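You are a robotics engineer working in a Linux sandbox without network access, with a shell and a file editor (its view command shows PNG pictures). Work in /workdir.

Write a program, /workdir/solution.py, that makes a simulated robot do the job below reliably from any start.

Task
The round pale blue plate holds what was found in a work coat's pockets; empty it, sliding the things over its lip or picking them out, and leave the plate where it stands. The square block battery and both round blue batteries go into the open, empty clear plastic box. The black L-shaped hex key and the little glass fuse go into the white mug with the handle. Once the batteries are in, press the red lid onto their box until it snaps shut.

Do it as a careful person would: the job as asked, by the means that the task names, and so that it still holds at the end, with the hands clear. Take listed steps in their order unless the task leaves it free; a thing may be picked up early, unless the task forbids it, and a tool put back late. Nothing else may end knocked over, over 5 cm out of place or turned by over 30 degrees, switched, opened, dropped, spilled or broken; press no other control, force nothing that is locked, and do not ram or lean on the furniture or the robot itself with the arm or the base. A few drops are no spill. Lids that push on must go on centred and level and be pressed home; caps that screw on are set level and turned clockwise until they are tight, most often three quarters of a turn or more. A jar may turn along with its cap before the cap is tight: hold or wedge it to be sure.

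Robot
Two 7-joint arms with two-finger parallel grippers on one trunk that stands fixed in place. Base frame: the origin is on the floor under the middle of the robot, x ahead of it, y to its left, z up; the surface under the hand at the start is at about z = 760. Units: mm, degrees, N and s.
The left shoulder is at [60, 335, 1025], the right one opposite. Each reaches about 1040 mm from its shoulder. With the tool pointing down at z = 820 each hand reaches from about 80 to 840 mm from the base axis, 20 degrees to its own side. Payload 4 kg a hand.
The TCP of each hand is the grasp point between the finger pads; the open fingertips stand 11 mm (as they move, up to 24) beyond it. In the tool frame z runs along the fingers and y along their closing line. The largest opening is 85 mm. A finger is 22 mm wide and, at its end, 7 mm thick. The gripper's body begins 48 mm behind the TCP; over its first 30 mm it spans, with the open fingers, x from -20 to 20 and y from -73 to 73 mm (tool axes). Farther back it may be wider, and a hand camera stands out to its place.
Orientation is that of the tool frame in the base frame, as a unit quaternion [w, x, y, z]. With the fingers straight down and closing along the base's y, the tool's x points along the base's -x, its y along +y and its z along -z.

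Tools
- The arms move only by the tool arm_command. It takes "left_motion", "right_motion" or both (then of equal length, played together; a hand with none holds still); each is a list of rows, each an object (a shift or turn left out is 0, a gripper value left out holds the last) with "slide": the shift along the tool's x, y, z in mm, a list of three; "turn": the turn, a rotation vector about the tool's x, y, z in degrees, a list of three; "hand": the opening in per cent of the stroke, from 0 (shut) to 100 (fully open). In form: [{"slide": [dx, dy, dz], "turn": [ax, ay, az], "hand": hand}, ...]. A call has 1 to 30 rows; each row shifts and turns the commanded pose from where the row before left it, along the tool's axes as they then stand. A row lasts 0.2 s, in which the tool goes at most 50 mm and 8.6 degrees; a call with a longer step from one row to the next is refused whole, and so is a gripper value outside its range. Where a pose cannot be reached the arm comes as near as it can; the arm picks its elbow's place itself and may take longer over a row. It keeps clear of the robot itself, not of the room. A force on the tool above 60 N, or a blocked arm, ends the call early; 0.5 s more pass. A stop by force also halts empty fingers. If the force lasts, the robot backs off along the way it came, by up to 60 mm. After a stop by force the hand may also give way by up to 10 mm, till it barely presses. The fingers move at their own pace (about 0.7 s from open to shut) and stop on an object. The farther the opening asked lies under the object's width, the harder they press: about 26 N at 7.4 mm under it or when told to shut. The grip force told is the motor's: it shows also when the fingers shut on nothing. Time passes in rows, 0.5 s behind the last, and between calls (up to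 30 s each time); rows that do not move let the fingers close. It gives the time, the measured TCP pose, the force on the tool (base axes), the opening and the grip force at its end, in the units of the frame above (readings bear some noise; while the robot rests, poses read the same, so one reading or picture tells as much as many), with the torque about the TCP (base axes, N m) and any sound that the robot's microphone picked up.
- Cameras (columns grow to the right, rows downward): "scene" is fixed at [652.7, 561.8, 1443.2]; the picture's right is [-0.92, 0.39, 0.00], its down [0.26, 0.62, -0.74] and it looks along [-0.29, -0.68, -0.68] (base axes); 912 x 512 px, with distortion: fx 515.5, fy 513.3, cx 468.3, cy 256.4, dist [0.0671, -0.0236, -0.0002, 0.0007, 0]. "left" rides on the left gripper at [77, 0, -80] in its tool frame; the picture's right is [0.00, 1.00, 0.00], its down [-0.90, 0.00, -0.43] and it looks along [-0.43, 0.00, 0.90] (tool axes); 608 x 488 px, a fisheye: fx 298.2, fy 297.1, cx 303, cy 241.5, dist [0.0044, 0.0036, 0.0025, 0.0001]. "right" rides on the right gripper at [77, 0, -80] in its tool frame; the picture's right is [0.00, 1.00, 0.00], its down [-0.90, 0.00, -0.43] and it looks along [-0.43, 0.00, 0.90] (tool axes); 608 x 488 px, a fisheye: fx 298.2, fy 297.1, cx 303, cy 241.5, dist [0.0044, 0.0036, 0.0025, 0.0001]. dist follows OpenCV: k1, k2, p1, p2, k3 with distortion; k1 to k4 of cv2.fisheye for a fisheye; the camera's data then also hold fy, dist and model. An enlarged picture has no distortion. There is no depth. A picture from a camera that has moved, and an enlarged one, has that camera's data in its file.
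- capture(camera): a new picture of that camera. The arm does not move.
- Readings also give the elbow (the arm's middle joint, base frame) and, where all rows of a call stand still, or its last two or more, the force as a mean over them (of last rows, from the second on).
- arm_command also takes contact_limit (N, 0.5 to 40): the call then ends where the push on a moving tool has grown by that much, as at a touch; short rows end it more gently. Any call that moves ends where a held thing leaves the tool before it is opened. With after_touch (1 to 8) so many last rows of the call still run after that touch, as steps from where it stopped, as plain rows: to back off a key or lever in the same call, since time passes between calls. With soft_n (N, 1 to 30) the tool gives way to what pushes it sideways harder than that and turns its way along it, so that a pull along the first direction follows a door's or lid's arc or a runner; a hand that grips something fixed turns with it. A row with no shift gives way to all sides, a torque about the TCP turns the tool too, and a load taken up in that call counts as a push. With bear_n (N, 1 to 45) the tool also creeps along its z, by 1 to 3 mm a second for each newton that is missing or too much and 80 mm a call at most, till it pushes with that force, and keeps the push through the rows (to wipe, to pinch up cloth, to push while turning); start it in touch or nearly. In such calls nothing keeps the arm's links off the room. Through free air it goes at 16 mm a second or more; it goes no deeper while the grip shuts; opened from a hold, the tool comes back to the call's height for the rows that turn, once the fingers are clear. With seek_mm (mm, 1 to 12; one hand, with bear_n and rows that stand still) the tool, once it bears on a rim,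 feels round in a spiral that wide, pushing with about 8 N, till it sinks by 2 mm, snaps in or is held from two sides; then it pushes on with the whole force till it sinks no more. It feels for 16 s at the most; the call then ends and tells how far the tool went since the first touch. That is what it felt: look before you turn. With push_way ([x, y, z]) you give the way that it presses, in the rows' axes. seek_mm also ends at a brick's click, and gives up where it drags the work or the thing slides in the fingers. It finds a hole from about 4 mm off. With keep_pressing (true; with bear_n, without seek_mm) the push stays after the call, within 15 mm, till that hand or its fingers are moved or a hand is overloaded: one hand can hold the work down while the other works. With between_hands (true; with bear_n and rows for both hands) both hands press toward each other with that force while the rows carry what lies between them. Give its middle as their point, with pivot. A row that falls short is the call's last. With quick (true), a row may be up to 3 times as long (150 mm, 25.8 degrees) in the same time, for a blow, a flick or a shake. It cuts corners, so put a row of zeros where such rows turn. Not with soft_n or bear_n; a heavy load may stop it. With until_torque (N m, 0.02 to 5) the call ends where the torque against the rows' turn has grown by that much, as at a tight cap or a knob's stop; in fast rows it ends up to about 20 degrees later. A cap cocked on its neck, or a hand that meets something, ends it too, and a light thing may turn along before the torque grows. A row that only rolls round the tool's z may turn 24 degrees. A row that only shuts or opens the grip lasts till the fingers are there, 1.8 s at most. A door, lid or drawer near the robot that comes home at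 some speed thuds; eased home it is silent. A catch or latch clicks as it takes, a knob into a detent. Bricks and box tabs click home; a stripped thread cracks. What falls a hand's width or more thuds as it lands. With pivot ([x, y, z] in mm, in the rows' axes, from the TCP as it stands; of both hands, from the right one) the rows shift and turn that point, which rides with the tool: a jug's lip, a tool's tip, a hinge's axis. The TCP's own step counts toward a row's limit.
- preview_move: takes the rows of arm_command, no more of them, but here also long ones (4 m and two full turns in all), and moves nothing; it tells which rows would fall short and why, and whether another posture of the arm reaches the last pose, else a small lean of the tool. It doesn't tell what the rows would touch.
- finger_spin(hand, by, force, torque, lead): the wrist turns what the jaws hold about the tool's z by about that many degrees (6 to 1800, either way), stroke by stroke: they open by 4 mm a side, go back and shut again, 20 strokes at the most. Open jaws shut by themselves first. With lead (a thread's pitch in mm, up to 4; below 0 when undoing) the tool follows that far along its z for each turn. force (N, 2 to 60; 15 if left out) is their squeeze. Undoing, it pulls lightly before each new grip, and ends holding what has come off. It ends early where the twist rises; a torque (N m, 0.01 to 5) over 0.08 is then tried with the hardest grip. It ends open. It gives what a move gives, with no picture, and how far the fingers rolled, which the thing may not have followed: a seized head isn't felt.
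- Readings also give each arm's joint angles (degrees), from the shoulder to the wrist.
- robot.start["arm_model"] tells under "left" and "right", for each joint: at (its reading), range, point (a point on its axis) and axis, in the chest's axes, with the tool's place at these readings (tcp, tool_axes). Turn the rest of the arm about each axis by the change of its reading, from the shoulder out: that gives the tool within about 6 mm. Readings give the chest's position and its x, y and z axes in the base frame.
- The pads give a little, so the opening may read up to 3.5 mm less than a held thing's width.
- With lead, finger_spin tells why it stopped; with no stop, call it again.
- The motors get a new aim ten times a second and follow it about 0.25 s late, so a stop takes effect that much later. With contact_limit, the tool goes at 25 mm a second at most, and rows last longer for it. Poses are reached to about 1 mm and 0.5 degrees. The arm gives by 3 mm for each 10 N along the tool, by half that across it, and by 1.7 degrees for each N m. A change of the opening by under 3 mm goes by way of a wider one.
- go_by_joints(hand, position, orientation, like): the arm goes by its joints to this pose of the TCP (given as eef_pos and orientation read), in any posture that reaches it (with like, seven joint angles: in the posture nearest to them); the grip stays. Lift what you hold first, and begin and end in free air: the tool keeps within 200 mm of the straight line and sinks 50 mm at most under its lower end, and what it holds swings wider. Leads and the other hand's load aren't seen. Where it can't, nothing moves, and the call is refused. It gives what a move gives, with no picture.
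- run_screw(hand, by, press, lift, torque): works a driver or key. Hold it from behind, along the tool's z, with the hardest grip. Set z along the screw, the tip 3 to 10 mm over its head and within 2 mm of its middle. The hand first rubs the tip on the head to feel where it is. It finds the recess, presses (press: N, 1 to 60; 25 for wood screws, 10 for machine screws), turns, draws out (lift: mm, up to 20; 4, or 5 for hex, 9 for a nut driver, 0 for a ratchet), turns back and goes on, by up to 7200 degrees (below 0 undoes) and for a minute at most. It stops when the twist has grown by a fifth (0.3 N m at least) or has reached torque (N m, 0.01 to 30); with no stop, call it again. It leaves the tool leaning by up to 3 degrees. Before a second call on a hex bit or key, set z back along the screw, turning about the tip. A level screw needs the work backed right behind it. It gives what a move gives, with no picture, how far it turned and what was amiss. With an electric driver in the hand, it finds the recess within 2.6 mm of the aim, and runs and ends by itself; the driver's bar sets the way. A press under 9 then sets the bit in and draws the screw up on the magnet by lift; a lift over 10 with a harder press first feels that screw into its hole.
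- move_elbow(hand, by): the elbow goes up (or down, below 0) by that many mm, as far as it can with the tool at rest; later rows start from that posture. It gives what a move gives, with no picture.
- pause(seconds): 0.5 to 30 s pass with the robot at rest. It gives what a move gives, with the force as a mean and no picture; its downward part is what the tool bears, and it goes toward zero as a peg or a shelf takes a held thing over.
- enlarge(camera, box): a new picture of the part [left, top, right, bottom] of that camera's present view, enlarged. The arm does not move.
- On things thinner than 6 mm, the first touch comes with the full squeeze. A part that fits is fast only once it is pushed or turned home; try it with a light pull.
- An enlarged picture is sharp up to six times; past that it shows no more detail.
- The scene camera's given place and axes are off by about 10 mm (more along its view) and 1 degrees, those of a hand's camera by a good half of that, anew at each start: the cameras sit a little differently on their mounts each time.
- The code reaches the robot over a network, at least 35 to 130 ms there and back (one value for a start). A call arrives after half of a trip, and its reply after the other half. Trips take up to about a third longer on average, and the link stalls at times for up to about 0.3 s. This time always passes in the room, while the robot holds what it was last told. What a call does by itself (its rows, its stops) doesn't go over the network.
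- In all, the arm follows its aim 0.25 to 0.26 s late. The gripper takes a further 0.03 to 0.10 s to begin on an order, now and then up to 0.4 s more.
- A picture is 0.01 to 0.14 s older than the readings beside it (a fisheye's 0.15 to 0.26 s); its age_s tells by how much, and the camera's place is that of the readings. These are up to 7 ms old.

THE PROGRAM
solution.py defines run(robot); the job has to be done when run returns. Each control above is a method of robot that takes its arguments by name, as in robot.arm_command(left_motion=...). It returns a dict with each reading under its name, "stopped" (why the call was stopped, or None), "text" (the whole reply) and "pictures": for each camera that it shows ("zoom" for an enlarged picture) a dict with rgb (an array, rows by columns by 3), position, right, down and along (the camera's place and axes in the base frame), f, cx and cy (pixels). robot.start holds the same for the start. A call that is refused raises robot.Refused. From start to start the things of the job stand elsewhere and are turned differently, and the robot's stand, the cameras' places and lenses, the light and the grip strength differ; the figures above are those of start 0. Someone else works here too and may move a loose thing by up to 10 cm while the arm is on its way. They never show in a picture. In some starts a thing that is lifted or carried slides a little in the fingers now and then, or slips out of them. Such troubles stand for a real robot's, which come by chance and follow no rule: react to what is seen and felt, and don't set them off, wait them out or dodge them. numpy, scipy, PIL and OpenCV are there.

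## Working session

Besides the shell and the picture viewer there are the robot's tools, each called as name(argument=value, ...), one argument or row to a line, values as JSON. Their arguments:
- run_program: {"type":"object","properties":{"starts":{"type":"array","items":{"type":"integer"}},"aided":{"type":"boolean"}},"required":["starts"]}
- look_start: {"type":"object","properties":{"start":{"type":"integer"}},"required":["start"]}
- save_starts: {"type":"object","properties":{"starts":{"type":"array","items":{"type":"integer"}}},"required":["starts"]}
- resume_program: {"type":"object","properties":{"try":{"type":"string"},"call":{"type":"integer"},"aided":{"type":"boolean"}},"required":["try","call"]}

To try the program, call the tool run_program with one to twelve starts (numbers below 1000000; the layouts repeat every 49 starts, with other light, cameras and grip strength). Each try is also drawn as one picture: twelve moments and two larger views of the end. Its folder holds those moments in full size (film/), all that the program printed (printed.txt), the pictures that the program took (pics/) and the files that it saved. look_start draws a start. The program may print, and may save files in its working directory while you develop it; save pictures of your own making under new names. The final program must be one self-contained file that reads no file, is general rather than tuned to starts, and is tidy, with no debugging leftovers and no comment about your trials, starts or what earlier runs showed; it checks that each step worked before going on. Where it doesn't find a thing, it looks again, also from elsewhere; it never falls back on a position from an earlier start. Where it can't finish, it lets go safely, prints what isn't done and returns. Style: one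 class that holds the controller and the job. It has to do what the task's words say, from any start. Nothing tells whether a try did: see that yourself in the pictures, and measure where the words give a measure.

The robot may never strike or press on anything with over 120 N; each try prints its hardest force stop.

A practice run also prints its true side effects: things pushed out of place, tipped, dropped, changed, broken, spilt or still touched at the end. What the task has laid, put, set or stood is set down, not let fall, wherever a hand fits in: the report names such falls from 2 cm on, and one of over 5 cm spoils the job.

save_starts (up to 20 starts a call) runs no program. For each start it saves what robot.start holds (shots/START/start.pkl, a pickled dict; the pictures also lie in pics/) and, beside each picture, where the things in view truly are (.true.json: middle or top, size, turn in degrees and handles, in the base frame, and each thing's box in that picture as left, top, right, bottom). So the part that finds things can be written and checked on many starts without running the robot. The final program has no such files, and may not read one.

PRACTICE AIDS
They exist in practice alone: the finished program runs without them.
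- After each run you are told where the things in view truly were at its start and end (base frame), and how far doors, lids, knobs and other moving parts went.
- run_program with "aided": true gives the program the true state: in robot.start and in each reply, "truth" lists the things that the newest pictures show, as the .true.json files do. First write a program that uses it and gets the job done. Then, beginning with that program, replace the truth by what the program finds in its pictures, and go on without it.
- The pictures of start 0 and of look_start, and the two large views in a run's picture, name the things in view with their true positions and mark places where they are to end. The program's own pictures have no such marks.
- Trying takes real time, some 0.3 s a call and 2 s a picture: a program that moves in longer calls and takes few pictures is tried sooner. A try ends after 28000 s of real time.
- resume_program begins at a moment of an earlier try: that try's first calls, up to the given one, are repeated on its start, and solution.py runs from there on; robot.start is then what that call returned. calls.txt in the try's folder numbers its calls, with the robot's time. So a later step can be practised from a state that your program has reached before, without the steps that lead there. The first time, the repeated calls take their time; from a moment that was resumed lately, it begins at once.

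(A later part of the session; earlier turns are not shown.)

```bash
cd /workdir/dev; cat p_head.py p_vis.py
```

```text
"""Empty the pocket plate: batteries into the box, fuse and key into the mug, lid onto the box.

Units are mm, degrees and N in the base frame. A tool attitude is (yaw, pitch): at (0, 0) the
fingers point down and the camera is on the robot's side; a positive pitch raises the camera.
"""
from itertools import combinations, product
from types import SimpleNamespace

import cv2
import numpy as np
from scipy.optimize import least_squares
from scipy.spatial.transform import Rotation

TABLE = 760.0
CLEAR = TABLE + 155             # the TCP's height on its ways over the bench
UP = np.array([0.0, 0.0, 1.0])
SIDE = {'left': 1, 'right': -1}
STROKE = 85.0
TIP = 24.0                      # from the TCP to the ends of nearly shut fingers
FINGER = 11.0                   # half of a finger's width
SHOULDER = np.array([60.0, 335.0, 1025.0])
UPPER_ARM, FOREARM, WRIST = 420.8, 314.3, 309.5
EASY_JOINTS = np.array([165, 118, 165, 138, 165, 108, 160])
CAMERA = np.array([77.0, 0.0, -80.0])

# Shapes of the things; heights count from what they stand on.
PLATE = SimpleNamespace(radius=113.0, rim=28.0, floor=4.3, flat=65.0, slope=0.48)
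MUG = SimpleNamespace(radius=39.8, rim=95.0, floor=7.0)
BOX = SimpleNamespace(length=161.2, width=90.0, corner=26.5, rim=60.6, floor=4.0)
LID = SimpleNamespace(length=171.5, width=98.0, corner=32.0, top=27.0, recess=23.0, skirt=10.0,
                      border=12.0, pinch=42.5, seated=4.6)
BLOCK = (48.0, 26.0, 18.0)
CELL = (50.0, 14.0, 14.0)
FUSE = (32.0, 6.3, 6.3)
KEY = (95.0, 36.0, 5.0)
NAMES = {'cell': 'the round batteries', 'block': 'the block battery', 'fuse': 'the glass fuse',
         'key': 'the hex key'}
HOMES = {'cell': 'box', 'block': 'box', 'fuse': 'mug', 'key': 'mug'}
SURE = 0.6                      # share of an outline that has to lie on edges


def heading(yaw):
    """Level unit vector that is turned by yaw from the x axis."""
    return np.array([np.cos(np.radians(yaw)), np.sin(np.radians(yaw)), 0.0])


def spin(yaw, pitch=0.0, roll=0.0):
    return Rotation.from_euler('ZYX', [yaw, pitch, roll], degrees=True).as_matrix()


def attitude(yaw, pitch=0.0, roll=0.0):
    """The tool's axes, as columns."""
    return spin(yaw, pitch, roll) @ np.diag([-1.0, 1.0, -1.0])


def angles_of(axes):
    """Yaw, pitch and roll of the tool's axes."""
    return Rotation.from_matrix(axes @ attitude(0)).as_euler('ZYX', degrees=True)


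def easy_yaw(hand, yaw):
    """The yaw or its opposite, whichever keeps the wrist farther from its stops."""
    return nearest(yaw, SIDE[hand] * 115, 180)


def nearest(angle, to, period=360.0):
    """The angle, give or take whole periods, that lies nearest to another."""
    return to + (angle - to + period / 2) % period - period / 2


def at_height(point, z):
    return np.array([point[0], point[1], z], float)


def level_span(vectors):
    return np.hypot(vectors[..., 0], vectors[..., 1])


def apart(a, b):
    """Level distance between two points."""
    return float(np.hypot(a[0] - b[0], a[1] - b[1]))


def on_plane(eye, directions, z):
    """Where lines from an eye reach a height."""
    return eye + directions * (z - eye[2]) / directions[..., 2:]


def lattice(*spans):
    """All combinations of the given coordinates, one point to a row."""
    return np.stack(np.meshgrid(*spans, indexing='ij'), -1).reshape(-1, len(spans)).astype(float)


def floor_grid(middle, reach, step):
    """A level square of points round a middle; its rows run along x, its columns along y."""
    span = np.arange(-round(reach / step), round(reach / step) + 1) * step
    return (middle + lattice(span, span, [0])).reshape(len(span), len(span), 3)


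def posture(hand, place, angles):
    """Joint angles for a tool pose with the elbow at its highest, and the span up to the wrist."""
    side, axes = SIDE[hand], attitude(*angles)
    reach = place - WRIST * axes[:, 2] - SHOULDER * [1, side, 1]
    span = np.linalg.norm(reach)
    cosines = [(span ** 2 + UPPER_ARM ** 2 - FOREARM ** 2) / (2 * UPPER_ARM * span),
               (span ** 2 - UPPER_ARM ** 2 - FOREARM ** 2) / (2 * UPPER_ARM * FOREARM)]
    rise, elbow = np.degrees(np.arccos(np.clip(cosines, -1, 1)))
    bearing = np.degrees(np.arctan2(reach[1], reach[0]))
    lean = np.degrees(np.arccos(reach[2] / span)) - rise
    wrist = spin(bearing, lean + elbow).T @ axes @ spin(180)
    twist, bend, roll = Rotation.from_matrix(wrist).as_euler('ZYZ', degrees=True)
    if abs(twist) > 90:
        twist, bend, roll = nearest(twist, 0, 180), -bend, nearest(roll + 180, 0)
    return np.array([-side * bearing, lean, 0, elbow, side * twist, bend, side * roll]), span


def strain(hand, place, angles):
    """By how far a pose lies outside the arm's comfortable reach."""
    joints, span = posture(hand, place, angles)
    return max(0.0, span - 720) + 3 * np.maximum(0, np.abs(joints) - EASY_JOINTS).sum()


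def remount(view, mount):
    """Set a view's camera pose: the one told, with the mount's three shifts and three turns."""
    place, axes = view.told
    view.place = place + axes @ mount[:3]
    view.axes = axes @ Rotation.from_rotvec(mount[3:], degrees=True).as_matrix()


def project(view, points):
    """Pixels of points in a hand camera's fisheye picture."""
    local = (points - view.place) @ view.axes
    off = np.hypot(local[..., 0], local[..., 1]) + 1e-9
    angle = np.arctan2(off, local[..., 2])
    bent = angle * np.polyval([*view.dist[::-1], 1.0], np.minimum(angle, 1.6) ** 2)
    return local[..., :2] * (bent / off)[..., None] * view.focal + view.centre


def rays(view, pixels):
    """Directions in which a hand camera sees the pixels."""
    flat = (pixels - view.centre) / view.focal
    bent = np.linalg.norm(flat, axis=-1) + 1e-9
    angle = bent
    for _ in range(5):
        angle = bent / np.polyval([*view.dist[::-1], 1.0], angle ** 2)
    local = np.concatenate([flat * (np.sin(angle) / bent)[..., None], np.cos(angle)[..., None]], -1)
    return local @ view.axes.T


def sample(image, pixels):
    """Values of an image at an array of pixels, zero outside it."""
    grid = pixels.reshape(-1, pixels.shape[-2], 2).astype(np.float32)
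    values = cv2.remap(image, grid, None, cv2.INTER_LINEAR, borderMode=cv2.BORDER_CONSTANT)
    return values.reshape(pixels.shape[:-1] + image.shape[2:])


def unhidden(view):
    """1 where the picture shows the room, 0 where the gripper or the lens's rim hides it."""
    free = np.zeros(view.rgb.shape[:2], np.float32)
    cv2.circle(free, np.rint(view.centre).astype(int), 310, 1.0, -1)
    place, axes = view.tool
    half, tip = view.opening / 2, TIP + 2 - 13 * (view.opening / STROKE) ** 3
    finger = np.array([(13, half - 1, tip), (13, half + 9, tip), (14, half + 19, -8), (20, half + 23, -26),
                       (22, 80, -62), (22, 80, -90), (22, 8, -90), (14, half - 2, -25), (-13, half - 1, -15),
                       (-13, half - 1, tip)])
    for side in (1, -1):
        corners = project(view, place + (finger * [1, side, 1]) @ axes.T)
        cv2.fillPoly(free, [np.rint(corners).astype(np.int32)], 0.0)
    free[-65:] = free[:3] = free[:, :3] = free[:, -3:] = 0
    return free


def disc(width):
    return cv2.getStructuringElement(cv2.MORPH_ELLIPSE, (int(width) | 1,) * 2)


def tones(view, tint):
    """Measures of colour that do not depend on how bright the light is; 'battery' runs from -1 to 1."""
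    logs = np.log(cv2.GaussianBlur(view.rgb.astype(np.float32), (0, 0), 0.6) + 8) - np.float32(tint)
    red, green, blue = cv2.split(logs)
    violet = blue - green - 0.12 * np.maximum(blue - red, 0)
    over_print = disc(8 * view.focal[0] / max(view.place[2] - TABLE - 30, 100))
    battery = cv2.morphologyEx(cv2.morphologyEx(violet, cv2.MORPH_OPEN, disc(3)), cv2.MORPH_CLOSE, over_print)
    lid = np.clip(red - green + np.minimum(blue - green, 0), 0, 0.6)
    return {'blue': blue - red, 'red': lid, 'grey': -np.abs(blue - red + 0.1),
            'pale': logs.min(axis=2), 'dark': -logs.max(axis=2), 'battery': np.clip((battery - 0.16) / 0.06, -1, 1)}


def outline(tone, length, width, corner, rings=((0, 0),), spacing=4.0):
    """A rounded block as rings of (height, inset), with the tone that is stronger inside than round it."""
    points, normals = [], []
    for quarter, (across, along) in enumerate([(length, width), (width, length)] * 2):
        straight = np.arange(spacing / 2, along - 2 * corner, spacing) - along / 2 + corner
        arc = np.linspace(0, 90, int(corner * np.pi / 2 / spacing) + 2)[:-1]
        outward = np.array([heading(0)] * len(straight) + [heading(angle) for angle in arc])
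        core = np.c_[np.full(len(outward), across / 2 - corner),
                     np.r_[straight, np.full(len(arc), along / 2 - corner)], np.zeros(len(outward))]
        points.append((core + corner * outward) @ spin(90 * quarter).T)
        normals.append(outward @ spin(90 * quarter).T)
    points, normals = np.vstack(points), np.vstack(normals)
    return SimpleNamespace(tone=tone, normals=normals, yaws=[0] if length == width else range(0, 180, 3),
                           rings=np.array([points + height * UP - inset * normals for height, inset in rings]))


OUTLINES = {
    'plate': outline('blue', 2 * PLATE.radius, 2 * PLATE.radius, PLATE.radius),
    'mug': outline('pale', 2 * MUG.radius, 2 * MUG.radius, MUG.radius, ((0, 0), (5 - MUG.rim, 1)), 3),
    'box': outline('pale', BOX.length, BOX.width, BOX.corner),
    'lid': outline('red', LID.length, LID.width, LID.corner, ((0, 4), (-1.2, 1.2), (-4, 0), (-16, 0))),
}


BATTERIES = [('cell', CELL, outline('battery', 39, 14, 1, ((0, 0), (5, 2), (-5, 2)), 2.5)),
             ('block', (26, 18, 48), outline('battery', 26, 18, 2, ((21, 0), (-24, 0)), 2.5)),
             ('block', (48, 26, 18), outline('battery', 45, 26, 2, ((9, 0), (-9, 0)), 2.5)),
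             ('block', (48, 18, 26), outline('battery', 45, 18, 2, ((13, 0), (-13, 0)), 2.5))]


def stroke(start, end, flank, ends_there):
    """Points and weights that add up to 1 along a thin line, and to less if it is wider or runs on."""
    spine = np.linspace([*start, 0], [*end, 0], 8)
    along = (spine[-1] - spine[0]) / np.linalg.norm(spine[-1] - spine[0])
    across = np.cross(UP, along)
    points = [spine + offset * across for offset in (1, -1, flank, -flank)]
    points.append(spine[-1] + np.linspace(5, 9, 8)[:, None] * along)
    return np.vstack(points), np.repeat([0.5, 0.5, -0.5, -0.5, -0.8 * ends_there], 8) / 8


def key_strokes(side):
    """The hex key round the middle of its long leg; the bend lies ahead, the short leg to one side."""
    half = KEY[0] / 2
    return [stroke((-3, 0), (2 - half, 0), 6, True), stroke((0, 0), (half - 11, 0), 6, False),
            stroke((half - 2.5, 9 * side), (half - 2.5, (KEY[1] - 5) * side), 6, True)]


SHAFTS = {'fuse': outline('dark', FUSE[0], 6.8, 1, spacing=2.5), 'key': outline('dark', KEY[0], 5.5, 1, spacing=2.5)}
STROKES = {'fuse': {1: [stroke((3 * end, 0), (14.5 * end, 0), 6.5, True) for end in (1, -1)]},
           'key': {side: key_strokes(side) for side in (1, -1)}}


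def stand_out(chart, seen, level, width=13):
    """0 to 1: how far a map rises above its surroundings in narrow marks, measured by a level."""
    around = cv2.morphologyEx(np.where(seen, chart, 99), cv2.MORPH_OPEN, disc(width))
    return np.tanh(np.maximum(chart - around, 0) / level)


def rating(parts):
    """How well all strokes of a figure match."""
    return (np.mean(parts, axis=0) + np.min(parts, axis=0)) / 2


def correlate(chart, points, weights):
    """For each cell of a map, the weighted sum of the cells that lie at the points from it."""
    cells = np.rint(points[:, :2]).astype(int)
    low = np.minimum(cells.min(axis=0), 0)
    kernel = np.zeros(np.maximum(cells.max(axis=0), 0) - low + 1, np.float32)
    np.add.at(kernel, tuple((cells - low).T), weights)
    return cv2.filter2D(chart, -1, kernel, anchor=(-low[1], -low[0]), borderType=cv2.BORDER_CONSTANT)


def chart(views, images, grid):
    """The mean of what the views' images show at the grid's points."""
    pixels = [project(view, grid) for view in views]
    seen = [sample(view.free, at) for view, at in zip(views, pixels)]
    total = sum(sample(image, at) * part for image, at, part in zip(images, pixels, seen))
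    return total / np.maximum(sum(seen), 1e-3)


def yaw_of(axes):
    return float(np.degrees(np.arctan2(axes[1, 0], axes[0, 0])))


def silhouette(shape, at, axes, eye):
    """Points and outward normals of the edge that a shape shows to an eye."""
    eye = (eye - at) @ axes
    flat = eye + (shape.rings - eye) * (eye[2] / (eye[2] - shape.rings[..., 2:]))
    outermost = np.argmax(np.sum(flat * shape.normals, axis=2), axis=0)
    return at + shape.rings[outermost, np.arange(len(outermost))] @ axes.T, shape.normals @ axes.T


def scan_outline(views, shape, middle, reach):
    """The place at the middle's height and the yaw at which a level outline meets the most edges."""
    step, size = 2.0, np.linalg.norm(shape.rings[0], axis=1).max() + 2
    grid = floor_grid(middle, reach + size, step)
    field, count = np.zeros((2, *grid.shape[:2]), np.float32), 0.5
    for view in views:
        pixels = project(view, grid)
        slope = -np.array(np.gradient(cv2.GaussianBlur(sample(view.tones[shape.tone], pixels), (0, 0), 0.8)))
        seen = cv2.erode(sample(view.free, pixels), None)
        field += seen * slope / (np.hypot(*slope) + 0.05)
        count = count + seen
    field, near, finds = np.float32(field / count), np.linalg.norm(grid - middle, axis=2) <= reach, []
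    for yaw in shape.yaws:
        points, normals = shape.rings[0] @ spin(yaw).T / step, shape.normals @ spin(yaw).T
        score = near * sum(correlate(field[axis], points, normals[:, axis]) for axis in (0, 1))
        finds.append((score.max(), grid[np.unravel_index(score.argmax(), score.shape)], yaw))
    return max(finds, key=lambda find: find[0])[1:]


def fit_outline(views, shape, at, axes, freedom, reaches=(5, 3, 2, 2)):
    """Draw a pose to the edges in the views, within its freedom to shift along and turn about its axes.

    Gives the place, the axes and the share of the outline in sight that lies on an edge.
    """
    own = np.kron(np.eye(2), axes)
    change, stiffness = np.zeros(6), own @ np.diag(2.0 / np.square(freedom)) @ own.T
    for reach in reaches:
        rows, gaps, strengths = [], [], []
        for view in views:
            points, normals = silhouette(shape, at, axes, view.place)
            steps = np.linspace(-reach, reach, 33)
            pixels = project(view, points[:, None] + normals[:, None] * steps[:, None])
            slope = -np.gradient(sample(view.tones[shape.tone], pixels), axis=1)
            slope /= np.linalg.norm(pixels[:, 17] - pixels[:, 16], axis=1)[:, None]
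            peak = np.argmax(slope * (1 - 0.4 * (steps / reach) ** 2), axis=1)
            strength = slope[np.arange(len(peak)), peak]
            crest = np.maximum(slope - 0.6 * strength[:, None], 1e-9) * (abs(steps - steps[peak, None]) < 1.5)
            edges = points + normals * (crest @ steps / crest.sum(axis=1))[:, None]
            across = np.cross(edges - view.place, np.cross(axes[:, 2], normals))
            across /= np.linalg.norm(across, axis=1)[:, None]
            seen = sample(view.free, pixels).min(axis=1) > 0.99
            rows.append(np.c_[across, np.radians(np.cross(points - at, across))][seen])
            gaps.append(np.sum(across * (edges - points), axis=1)[seen])
            strengths.append(strength[seen])
        rows, gaps, strengths = np.vstack(rows), np.concatenate(gaps), np.concatenate(strengths)
        step = np.zeros(6)
        for slack in (reach, reach / 2, reach / 4, reach / 4):
            weighted = rows.T * np.clip(strengths / 0.08, 0, 1) / (1 + ((gaps - rows @ step) / slack) ** 2) ** 2
            step = np.linalg.solve(weighted @ rows + stiffness, weighted @ gaps - stiffness @ change)
        change += step
        at, axes = at + step[:3], Rotation.from_rotvec(step[3:], degrees=True).as_matrix() @ axes
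    on_edge = (strengths > 0.03) & (abs(gaps - rows @ step) < 1.2)
    return at, axes, on_edge.sum() / max(len(on_edge), 0.5 * len(shape.normals))


def find_outline(kind, views, middle, reach):
    """The best match for the plate, mug, box or lid within reach of a middle. Only the lid may lie tilted."""
    at, yaw = scan_outline(views, OUTLINES[kind], middle, reach)
    rise, tilt, reaches = (10, 8, (12, 8, 5, 3, 2, 2)) if kind == 'lid' else (3, 0.01, (5, 3, 2, 2))
    at, axes, share = fit_outline(views, OUTLINES[kind], at, spin(yaw), [20, 20, rise, tilt, tilt, 20], reaches)
    return SimpleNamespace(at=at, axes=axes, yaw=yaw_of(axes), share=share)


def body(thing):
    """Points that cover a small thing's top."""
    length, width, height = thing.size
    if thing.kind == 'key':
        flat = np.vstack([lattice(np.arange(0, length, 2.0), [-2.5, 2.5]),
                          lattice([length - 5, length], thing.side * np.arange(0, width - 2, 2.0))]) - [length / 2, 0]
    else:
        flat = lattice(np.linspace(-length / 2, length / 2, 25), np.linspace(-width / 2, width / 2, 7))
    return thing.at + np.c_[flat, np.full(len(flat), height / 2)] @ spin(thing.yaw).T
```

```bash
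cd /workdir/dev; cat p_move.py p_see0.py p_see1.py
```

```text
class Job:
    """Drives the arms, finds the things in the hand cameras' pictures and does the job."""

    def __init__(self, robot):
        self.robot = robot
        self.reading = dict(robot.start)
        self.snapped = False
        self.mount = {hand: np.zeros(6) for hand in SIDE}
        self.tint = {hand: np.zeros(3) for hand in SIDE}
        self.survey = []
        self.plate = self.box = self.mug = self.lid = None
        self.contents = {'box': 0.0, 'mug': 0.0}
        self.held = {}
        self.misses = []
        self.losses = []

    # ------------------------------------------------------------------ arms

    def call(self, control, **arguments):
        reply = getattr(self.robot, control)(**arguments)
        self.reading.update(reply)
        if any(line.startswith('heard') and 'snap' in line for line in reply['text'].splitlines()):
            self.snapped = True
        return reply

    def place(self, hand):
        return np.array(self.reading[hand + '_eef_pos'], float)

    def axes(self, hand):
        w, x, y, z = self.reading[hand + '_orientation']
        return Rotation.from_quat([x, y, z, w]).as_matrix()

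    def angles(self, hand):
        return angles_of(self.axes(hand))

    def width(self, hand):
        return self.reading[hand + '_width']

    def move_hands(self, goals, step=45.0, **options):
        """Straight moves to {hand: (place, angles)}; gives the reason for a stop, or None."""
        legs = {}
        for hand, (place, angles) in goals.items():
            start = self.angles(hand)
            end = start if angles is None else nearest(np.r_[angles, 0.0][:3], start)
            legs[hand] = place - self.place(hand), start, end
        count = max(max(np.linalg.norm(shift) / step, np.linalg.norm(end - start) / 7.5, 1)
                    for shift, start, end in legs.values())
        count = int(np.ceil(count))
        motions = {}
        for hand, (shift, start, end) in legs.items():
            frames = [attitude(*between) for between in np.linspace(start, end, count + 1)]
            motions[hand] = [{'slide': (a.T @ shift / count).tolist(),
                              'turn': Rotation.from_matrix(a.T @ b).as_rotvec(degrees=True).tolist()}
                             for a, b in zip(frames, frames[1:])]
        for first in range(0, count, 22):
            rows = {hand + '_motion': motion[first:first + 22] for hand, motion in motions.items()}
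            stopped = self.call('arm_command', **rows, **options)['stopped']
            if stopped:
                return stopped
        return None

    def move(self, hand, place, angles=None, **options):
        return self.move_hands({hand: (np.asarray(place, float), angles)}, **options)

    def shift(self, hand, by, **options):
        return self.move(hand, self.place(hand) + by, **options)

    def settle(self, hand, place, angles=None, within=0.9, **options):
        """Move, then trim until the measured place is right; tells whether it got there."""
        if self.move(hand, place, angles, **options):
            return False
        for _ in range(3):
            error = place - self.place(hand)
            if np.linalg.norm(error) < within or self.shift(hand, 0.7 * error):
                break
        return np.linalg.norm(place - self.place(hand)) < within + 2

    def swing(self, hand, place, angles):
        """Go through free air into the elbow-up posture, so that no joint winds up to its stop."""
        x, y, z, w = Rotation.from_matrix(attitude(*angles)).as_quat()
        try:
            return self.call('go_by_joints', hand=hand, position=place.tolist(), orientation=[w, x, y, z],
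                             like=np.clip(posture(hand, place, angles)[0], -170, 170).tolist())['stopped']
        except self.robot.Refused:
            return self.move(hand, place, angles, step=35)

    def travel(self, hand, place, angles, height=CLEAR, opening=None):
        """Go to a pose by way of a height that clears the bench; tells whether it got there."""
        here = self.place(hand)
        far = apart(here, place) > 25 or abs(nearest(angles[0] - self.angles(hand)[0], 0)) > 20
        if far and here[2] < height - 10 and self.move(hand, at_height(here, height), step=30):
            return False
        if opening is not None and abs(self.width(hand) - opening) > 1.5:
            self.grip(hand, opening)
        if far and self.swing(hand, at_height(place, max(height, place[2])), angles):
            return False
        if (not far or place[2] < height) and self.move(hand, place, angles, step=30):
            return False
        return np.linalg.norm(place - self.place(hand)) < 12

    def lower(self, hand, z, past, limit=2.5, step=1.0):
        """Go down, by `past` beyond z at most, until the tool touches; gives the height over z.

        A stop well above z is tried once more, as the force's noise can pass for a touch.
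        """
        goal = at_height(self.place(hand), z - past)
        for _ in range(2):
            stopped = self.move(hand, goal, step=step, contact_limit=limit)
            if not stopped or 'left the tool' in stopped or self.place(hand)[2] < z + 1.2:
                break
        return self.place(hand)[2] - z

    def grip(self, hand, opening):
        row = {'hand': float(np.clip(100 * opening / STROKE, 0, 100))}
        self.call('arm_command', **{hand + '_motion': [row]})
        return self.width(hand)

    def holds(self, hand):
        """Whether the fingers still press on the thing that they took; notes where it was lost."""
        if hand in self.held and (abs(self.width(hand) - self.held[hand].across) > 2.5
                                  or self.reading[hand + '_gripper_force'] < 4):
            del self.held[hand]
            self.losses.append(at_height(self.place(hand), TABLE))
        return hand in self.held

    def let_go(self, hand, opening):
        self.held.pop(hand, None)
        self.grip(hand, opening)

    def park(self, hand):
        """Take a hand up and to its own side, out of the other one's way."""
        place = np.array([400.0, 380.0 * SIDE[hand], 1050.0])
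        if np.linalg.norm(place - self.place(hand)) > 20:
            self.travel(hand, place, (SIDE[hand] * 90, 0), CLEAR + 50)

    # --------------------------------------------------------------- cameras

    def view_of(self, hand, picture):
        """A hand camera's picture with the poses of the camera and the tool."""
        view = SimpleNamespace(
            hand=hand, rgb=picture['rgb'], dist=np.array(picture['dist']),
            focal=np.array([picture['f'], picture['fy']]), centre=np.array([picture['cx'], picture['cy']]),
            told=(np.array(picture['position'], float),
                  np.stack([picture['right'], picture['down'], picture['along']], 1)),
            tool=(self.place(hand), self.axes(hand)), opening=self.width(hand))
        return self.develop(view)

    def develop(self, view):
        """Work what is known of the camera's mount and colour cast into a view."""
        remount(view, self.mount[view.hand])
        view.free, view.tones = unhidden(view), tones(view, self.tint[view.hand])
        return view

    def look(self, *hands):
        """New views of the given hands' cameras, taken at rest."""
        self.call('pause', seconds=0.5)
        return [self.view_of(hand, self.call('capture', camera=hand)['pictures'][hand]) for hand in hands]

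    def look_down(self, hand, target, height, aside=(0, 0), yaw=None):
        """A view from that height over a target; an empty hand opens to be out of the picture."""
        eye = target + height * UP + [aside[0], SIDE[hand] * aside[1], 0]
        yaws = [SIDE[hand] * turn for turn in (90, 135, 45, 180, 0)]
        leans = product(yaws if yaw is None else [yaw] + yaws, (20, 5, 35))
        place, angles = min(((eye - attitude(*lean) @ CAMERA, lean) for lean in leans),
                            key=lambda pose: strain(hand, *pose))
        self.travel(hand, place, angles, opening=None if self.holds(hand) else STROKE)
        return self.look(hand)

    def look_twice(self, hand, target, height):
        """Two views of a target, so that glare and tall things can be told from what lies there."""
        return self.look_down(hand, target, height, (0, 50)) + self.look_down(hand, target, height, (45, -25))

    def find_plate(self):
        """Find the plate in the first pictures, or else from high over the bench."""
        views = [self.view_of(hand, self.robot.start['pictures'][hand]) for hand in SIDE]
        for x in (350, 550, None):
            plate = max((find_outline('plate', [view], np.array([450, 0, TABLE + PLATE.rim]), 400)
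                         for view in views), key=lambda find: find.share)
            if plate.share > SURE:
                self.plate = at_height(plate.at, TABLE)
                return True
            if x:
                views = self.look_down('left', np.array([x, 150, TABLE]), 400)
        return False

    def survey_bench(self):
        """Look round with both hands; the views also tell how the cameras sit on their mounts."""
        spots = {'left': self.plate + [40, 230, 0], 'right': self.plate + [10, -150, 0]}
        for x, y, z, yaw, pitch in ((0, 30, 250, 90, 20), (0, 0, 180, 45, 5), (30, 0, 220, 15, 20),
                                    (30, 0, 270, 10, 0), (0, 0, 200, 100, -8), (-20, 0, 170, 135, 10),
                                    (-30, 0, 230, 180, -5)):
            goals = {hand: (spot + [x, SIDE[hand] * y, z], (SIDE[hand] * yaw, pitch))
                     for hand, spot in spots.items()}
            if self.survey:
                self.move_hands(goals)
            else:
                for hand in sorted(SIDE, key=lambda hand: SIDE[hand] * self.place(hand)[1]):
                    self.travel(hand, *goals[hand])
            self.survey += self.look(*SIDE)
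        for hand, spot in spots.items():
            views = [view for view in self.survey if view.hand == hand]
            self.calibrate(hand, views, spot)
            self.balance(hand, views)
        self.survey = [self.develop(view) for view in self.survey]
        self.plate = at_height(find_outline('plate', self.survey, self.plate + PLATE.rim * UP, 130).at, TABLE)
        self.box, self.mug, self.lid = (
            find_outline(kind, self.survey, self.plate + height * UP, 450)
            for kind, height in (('box', BOX.rim + 3), ('mug', MUG.rim), ('lid', LID.top)))


    def calibrate(self, hand, views, spot):
        """Find the mount's error that makes the rays to the same specks of the bench meet."""
        sift = cv2.SIFT_create(1500, contrastThreshold=0.015, enable_precise_upscale=True)
        grid, specks, pairs = floor_grid(spot, 300, 0.9), [], []
        for view in views:
            pixels = project(view, grid)
            marks, codes = sift.detectAndCompute(sample(cv2.cvtColor(view.rgb, cv2.COLOR_RGB2GRAY), pixels),
                                                 (sample(view.free, pixels) > 0.99).astype(np.uint8))
            places = grid[0, 0] + [[0.9 * mark.pt[1], 0.9 * mark.pt[0], 0] for mark in marks]
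            specks.append((view, places, codes))
        for (a, places_a, codes_a), (b, places_b, codes_b) in combinations(specks, 2):
            same = np.array([(best.queryIdx, best.trainIdx) for best, second
                             in cv2.BFMatcher().knnMatch(codes_a, codes_b, 2)
                             if best.distance < 0.75 * second.distance], int).reshape(-1, 2)
            places_a, places_b = places_a[same[:, 0]], places_b[same[:, 1]]
            near = np.linalg.norm(places_a - places_b, axis=1) < 35
            pairs.append((a, b, project(a, places_a[near]), project(b, places_b[near])))

        def misses(mount):
            gaps = []
            for view in views:
                remount(view, mount)
            for a, b, pixels_a, pixels_b in pairs:
                ray_a, ray_b, base = rays(a, pixels_a), rays(b, pixels_b), b.place - a.place
                scale = np.hypot(*(np.linalg.norm(np.cross(base, ray), axis=1) for ray in (ray_a, ray_b)))
                gaps.append(a.focal[0] * (np.cross(ray_a, ray_b) @ base) / scale)
            return np.concatenate([*gaps, mount / [20, 20, 20, 2, 2, 2]])

        for slack in (2.0, 0.3):
            self.mount[hand] = least_squares(misses, self.mount[hand], loss='cauchy', f_scale=slack).x

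    def balance(self, hand, views):
        """Take the camera's colour cast from the plate."""
        grid = floor_grid(self.plate + 10 * UP, 65, 4)
        colours = np.concatenate([sample(view.rgb, project(view, grid))[sample(view.free, project(view, grid)) > 0.99]
                                  for view in views])
        logs = np.log(colours + 8.0)
        self.tint[hand] = np.median(logs - logs[:, 1:2], axis=0) - [-0.17, 0, 0.09]
```

```bash
cd /workdir/dev; cat p_see2.py
```

```text
    def update(self, kind, hand, views):
        """See where the box, mug or lid is now, from higher up if need be; tells whether it has stayed."""
        before = getattr(self, kind)
        found = find_outline(kind, views, before.at, 130)
        stayed = found.share > SURE
        for height, reach in ((220, 200), (320, 450)):
            if found.share <= SURE:
                found = find_outline(kind, self.look_twice(hand, before.at, height), before.at, reach)
        if found.share > SURE:
            setattr(self, kind, found)
        turned = kind != 'mug' and abs(nearest(found.yaw - before.yaw, 0, 180)) > 15
        return stayed and apart(found.at, before.at) < 15 and not turned

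    # ---------------------------------------------------------- small things

    def ground(self, points):
        """Height of the plate or the table under the points."""
        radius = level_span(points - self.plate)
        dish = PLATE.floor + PLATE.slope * np.maximum(0, radius - PLATE.flat)
        return TABLE + np.where(radius < PLATE.radius, dish, 0)

    def on_ground(self, points, lift):
        return np.concatenate([points[..., :2], self.ground(points)[..., None] + lift], axis=-1)

    def at_large(self, points):
        """Which of the points lie neither in the box nor in the mug."""
        local = np.abs((points - self.box.at) @ self.box.axes)
        boxed = (local[..., 0] < BOX.length / 2 - 10) & (local[..., 1] < BOX.width / 2 - 8)
        return ~boxed & (level_span(points - self.mug.at) > MUG.radius)

    def fit_battery(self, views, masks, form, at, yaw):
        """A battery of one form drawn to its edges, rated by the blue area that it accounts for."""
        kind, size, shape = form
        axes, freedom = spin(yaw), [20, 20, 0.01, 0.01, 0.01, 40]
        for reaches in ((9, 6), (3, 2)):
            at, axes, _ = fit_outline(views, shape, self.on_ground(at, size[2] / 2), axes, freedom, reaches)
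        thing = SimpleNamespace(kind=kind, size=size, form=form, at=at, yaw=yaw_of(axes), covers=[])
        areas, blues = [], []
        for view, mask in zip(views, masks):
            cover = np.zeros(mask.shape, np.uint8)
            corners = project(view, at + shape.rings.reshape(-1, 3) @ axes.T)
            cv2.fillConvexPoly(cover, cv2.convexHull(np.rint(corners).astype(np.int32)), 1)
            thing.covers.append(cv2.dilate(cover, None, iterations=3) > 0)
            areas.append(mask[cover > 0].sum() * (np.linalg.norm(at - view.place) / view.focal[0]) ** 2)
            blues += list(view.tones['blue'][(cover > 0) & (mask > 0)])
        deep = np.clip((np.percentile(blues or [0], 70) - 0.88) / 0.15, -1, 1)
        thing.score = np.mean(areas) * (1 + 0.25 * (deep if kind == 'cell' else -deep))
        if kind == 'cell':
            ends = at + lattice([-27, -24, -22, 22, 24, 27], [-3, 0, 3], [2]) @ axes.T
            grey = chart(views, [view.tones['grey'] for view in views], ends.reshape(2, -1, 3))
            thing.at = at + 6 * axes[:, 0] * np.sign(grey[1].mean() - grey[0].mean())
        return thing

    def find_batteries(self, views, middle, reach, forms=BATTERIES):
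        """The batteries within reach of a middle; the blue patches are accounted for one by one."""
        grid = self.on_ground(floor_grid(middle, reach + 30, 1.5), 12)
        near = (level_span(grid - middle) <= reach) & self.at_large(grid)
        masks, found = [view.tones['battery'] * (view.free > 0) for view in views], []
        for _ in range(6):
            share = chart(views, [np.maximum(mask, 0) for mask in masks], grid)
            share = cv2.GaussianBlur(share, (0, 0), 4) * near
            if share.max() < 0.3:
                break
            seed = grid[np.unravel_index(share.argmax(), share.shape)]
            thing = max((self.fit_battery(views, masks, form, seed, yaw)
                         for form in forms for yaw in range(0, 180, 30)), key=lambda fit: fit.score)
            near &= np.linalg.norm(grid - seed, axis=2) > 8
            if thing.score > 150:
                if self.at_large(thing.at):
                    found.append(thing)
                for mask, cover in zip(masks, thing.covers):
                    mask[cover] = 0
        return found

    def marks(self, view, grid):
        """Two maps of the thin marks on the ground, the dark and the light grey ones; NaN where hidden."""
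        pixels = project(view, grid)
        at_rim = on_plane(view.place, grid - view.place, TABLE + PLATE.rim)
        seen = sample(view.free * (cv2.dilate(view.tones['battery'], disc(9)) < 0), pixels) > 0.99
        seen &= ((level_span(grid - self.plate) < PLATE.radius - 10)
                 | (level_span(at_rim - self.plate) > PLATE.radius + 4))
        dark = stand_out(sample(view.tones['dark'], pixels), seen, 0.6)
        grey = stand_out(sample(view.tones['grey'], pixels), seen, 0.2)
        black = cv2.dilate(cv2.morphologyEx(dark, cv2.MORPH_OPEN, disc(3)), disc(5))
        return np.where(seen, [dark, grey * np.clip((0.75 - black) / 0.25, 0, 1)], np.nan)

    def common_marks(self, views, grid):
        return np.nan_to_num(np.fmin.reduce([self.marks(view, grid) for view in views])).astype(np.float32)

    def find_thin(self, views, kind, middle, reach, yaws=None):
        """The fuse or the key within reach of a middle. Off the plate, only new marks count."""
        grid = self.on_ground(floor_grid(middle, reach + (65 if kind == 'key' else 30), 1.0), 3)
        layer, near = int(kind == 'fuse'), (level_span(grid - middle) <= reach) & self.at_large(grid)
        marks, off_plate = self.common_marks(views, grid)[layer], level_span(grid - self.plate) > PLATE.radius
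        if (near & off_plate).any():
            old = np.array([self.marks(view, grid)[layer] for view in self.survey if view.hand == views[0].hand])
            old = np.nansum(old, axis=0) / np.maximum(np.isfinite(old).sum(axis=0), 1)
            marks = np.float32(np.maximum(marks - old * off_plate, 0))
        finds = []
        for side, strokes in STROKES[kind].items():
            for yaw in (range(0, 360, 4) if kind == 'key' else range(0, 180, 6)) if yaws is None else yaws:
                score = near * rating([correlate(marks, points @ spin(yaw).T, weights) for points, weights in strokes])
                finds.append((score.max(), side, np.unravel_index(score.argmax(), score.shape), yaw))
        score, side, cell, yaw = max(finds)
        at, axes, _ = fit_outline(views, SHAFTS[kind], grid[cell], spin(yaw), [0.5, 20, 0.01, 0.01, 0.01, 20], (3, 2))
        size = KEY if kind == 'key' else FUSE
        thing = SimpleNamespace(kind=kind, size=size, side=side, at=self.on_ground(at, size[2] / 2),
                                yaw=nearest(yaw_of(axes), yaw), score=score)
        return [thing] if score > 0.35 else []

    def obstacles(self, views, thing, batteries):
        """Groups of top points of all that the hand has to miss round a thing."""
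        grid = self.on_ground(floor_grid(thing.at, 90, 1.0), 3)
        marked = cv2.morphologyEx(self.common_marks(views, grid).max(axis=0), cv2.MORPH_OPEN, disc(3)) > 0.5
        thin = grid[::2, ::2][marked[::2, ::2]] + 3 * UP
        thin = thin[level_span(thin[:, None] - body(thing)).min(axis=1) > 6]
        rims = [OUTLINES[kind].rings[0] @ site.axes.T + site.at
                for kind, site in (('box', self.box), ('mug', self.mug), ('lid', self.lid))]
        return [thin, *rims, *(body(other) for other in batteries if other is not thing)]

    def locate(self, hand, kind):
        """The easiest thing of a kind and its obstacles: from the plate, from where one was lost, or round there."""
        spots = [(self.plate, 210, 100)] + [(place, 230, 160) for place in self.losses[:-3:-1]]
        spots += [(self.plate + [x, y * SIDE[hand], 0], 300, 260) for x, y in ((0, 200), (80, -30))]
        for middle, height, reach in spots:
            views = self.look_twice(hand, middle, height)
            plate = find_outline('plate', views, self.plate + PLATE.rim * UP, 130)
            if middle is self.plate and plate.share > SURE:
                middle = self.plate = at_height(plate.at, TABLE)
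            batteries = self.find_batteries(views, middle, reach)
            things = ([thing for thing in batteries if thing.kind == kind] if HOMES[kind] == 'box'
                      else self.find_thin(views, kind, middle, reach))
            if things:
                return min(((thing, self.obstacles(views, thing, batteries)) for thing in things),
                           key=lambda find: self.best_grasp(hand, *find).cost)
        return None, None

    def find_again(self, views, thing):
        """A thing as it shows from close by, or None if it has gone."""
        if HOMES[thing.kind] == 'box':
            finds = self.find_batteries(views, thing.at, 12, [thing.form])
        else:
            finds = self.find_thin(views, thing.kind, thing.at, 12, thing.yaw + np.arange(-16, 17, 4))
        return min(finds, key=lambda find: apart(find.at, thing.at), default=None)

    def blue_in_box(self, views):
        """For each patch of 2 by 2 mm of the box's floor that has a battery on it, how far along it lies."""
        local = lattice(np.arange(-66, 67, 2), np.arange(-36, 37, 2), [BOX.floor + 12 - BOX.rim])
        blue = chart(views, [view.tones['battery'] for view in views], self.box.at + local @ self.box.axes.T)
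        return local[blue > 0, 0]

    def marks_in_mug(self, view):
        """Area of the narrow light marks on the mug's floor, of which an empty mug has none."""
        grid = floor_grid(self.mug.at + (MUG.floor + 3 - MUG.rim) * UP, 50, 1.0)
        light = cv2.morphologyEx(-sample(view.tones['dark'], project(view, grid)), cv2.MORPH_TOPHAT, disc(9))
        return np.sum((light > 0.1) & (level_span(grid - self.mug.at) < MUG.radius - 6))

    def arrived(self, hand, kind):
        """Look into the box or the mug, and tell whether there is more in it than before."""
        home = HOMES[kind]
        for _ in range(2):
            views = self.look_down(hand, getattr(self, home).at, 170, yaw=self.angles(hand)[0])
            if self.update(home, hand, views):
                break
        amount = 4 * len(self.blue_in_box(views)) if home == 'box' else self.marks_in_mug(views[0])
        grown = amount > self.contents[home] + {'fuse': 40, 'key': 100}.get(kind, 150)
        self.contents[home] = amount
        return grown

    def key_in_hand(self, view, grasp):
        """The held key's points in the tool's axes, and by how much it has sunk round the pinch."""
        key, (place, axes) = grasp.thing, grasp.taken
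        pinch, frame = (at_height(grasp.tips, key.at[2]) - place) @ axes, axes.T @ spin(key.yaw)
        middle = (key.at - place) @ axes - pinch
        marks = cv2.GaussianBlur(stand_out(view.tones['dark'], view.free > 0, 0.6, 29) * view.free, (0, 0), 2)

        def posed(points, sink, roll, slide):
            return pinch + (points + middle @ frame + [slide, 0, 0]) @ (frame @ spin(0, sink, roll)).T

        def match(change):
            parts = [weights @ sample(marks, project(view, view.tool[0] + posed(points, *change) @ view.tool[1].T))
                     for points, weights in STROKES['key'][key.side][1:]]
            return rating(parts) - np.abs(change) @ [0.004, 0.004, 0.005]

        change = max(product(range(-9, 55, 3), range(-40, 41, 10), range(-4, 5, 2)), key=match)
        change = change if match(change) > 0.2 else (0, 0, 0)
        return posed((body(key) - key.at - key.size[2] / 2 * UP) @ spin(key.yaw), *change), change[0]

    @staticmethod
    def lid_in_hand(view, grasp):
        """The held lid's middle and axes in the tool's axes; it may have swung round the pinch."""
        (place, axes), (middle, frame) = view.tool, grasp.lid
        fits = []
        for swing in (0, -8, 8, -16, 16):
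            turn = axes @ spin(0, swing)
            fits.append(fit_outline([view], OUTLINES['lid'], place + axes @ (TIP * UP) + turn @ (middle - TIP * UP),
                                    turn @ frame, [3, 0.5, 1, 0.3, 3, 0.3], (8, 5, 3, 2, 2)))
        at, turned, share = max(fits, key=lambda fit: round(fit[2], 1))
        return ((at - place) @ axes, axes.T @ turned) if share > SURE else grasp.lid
```

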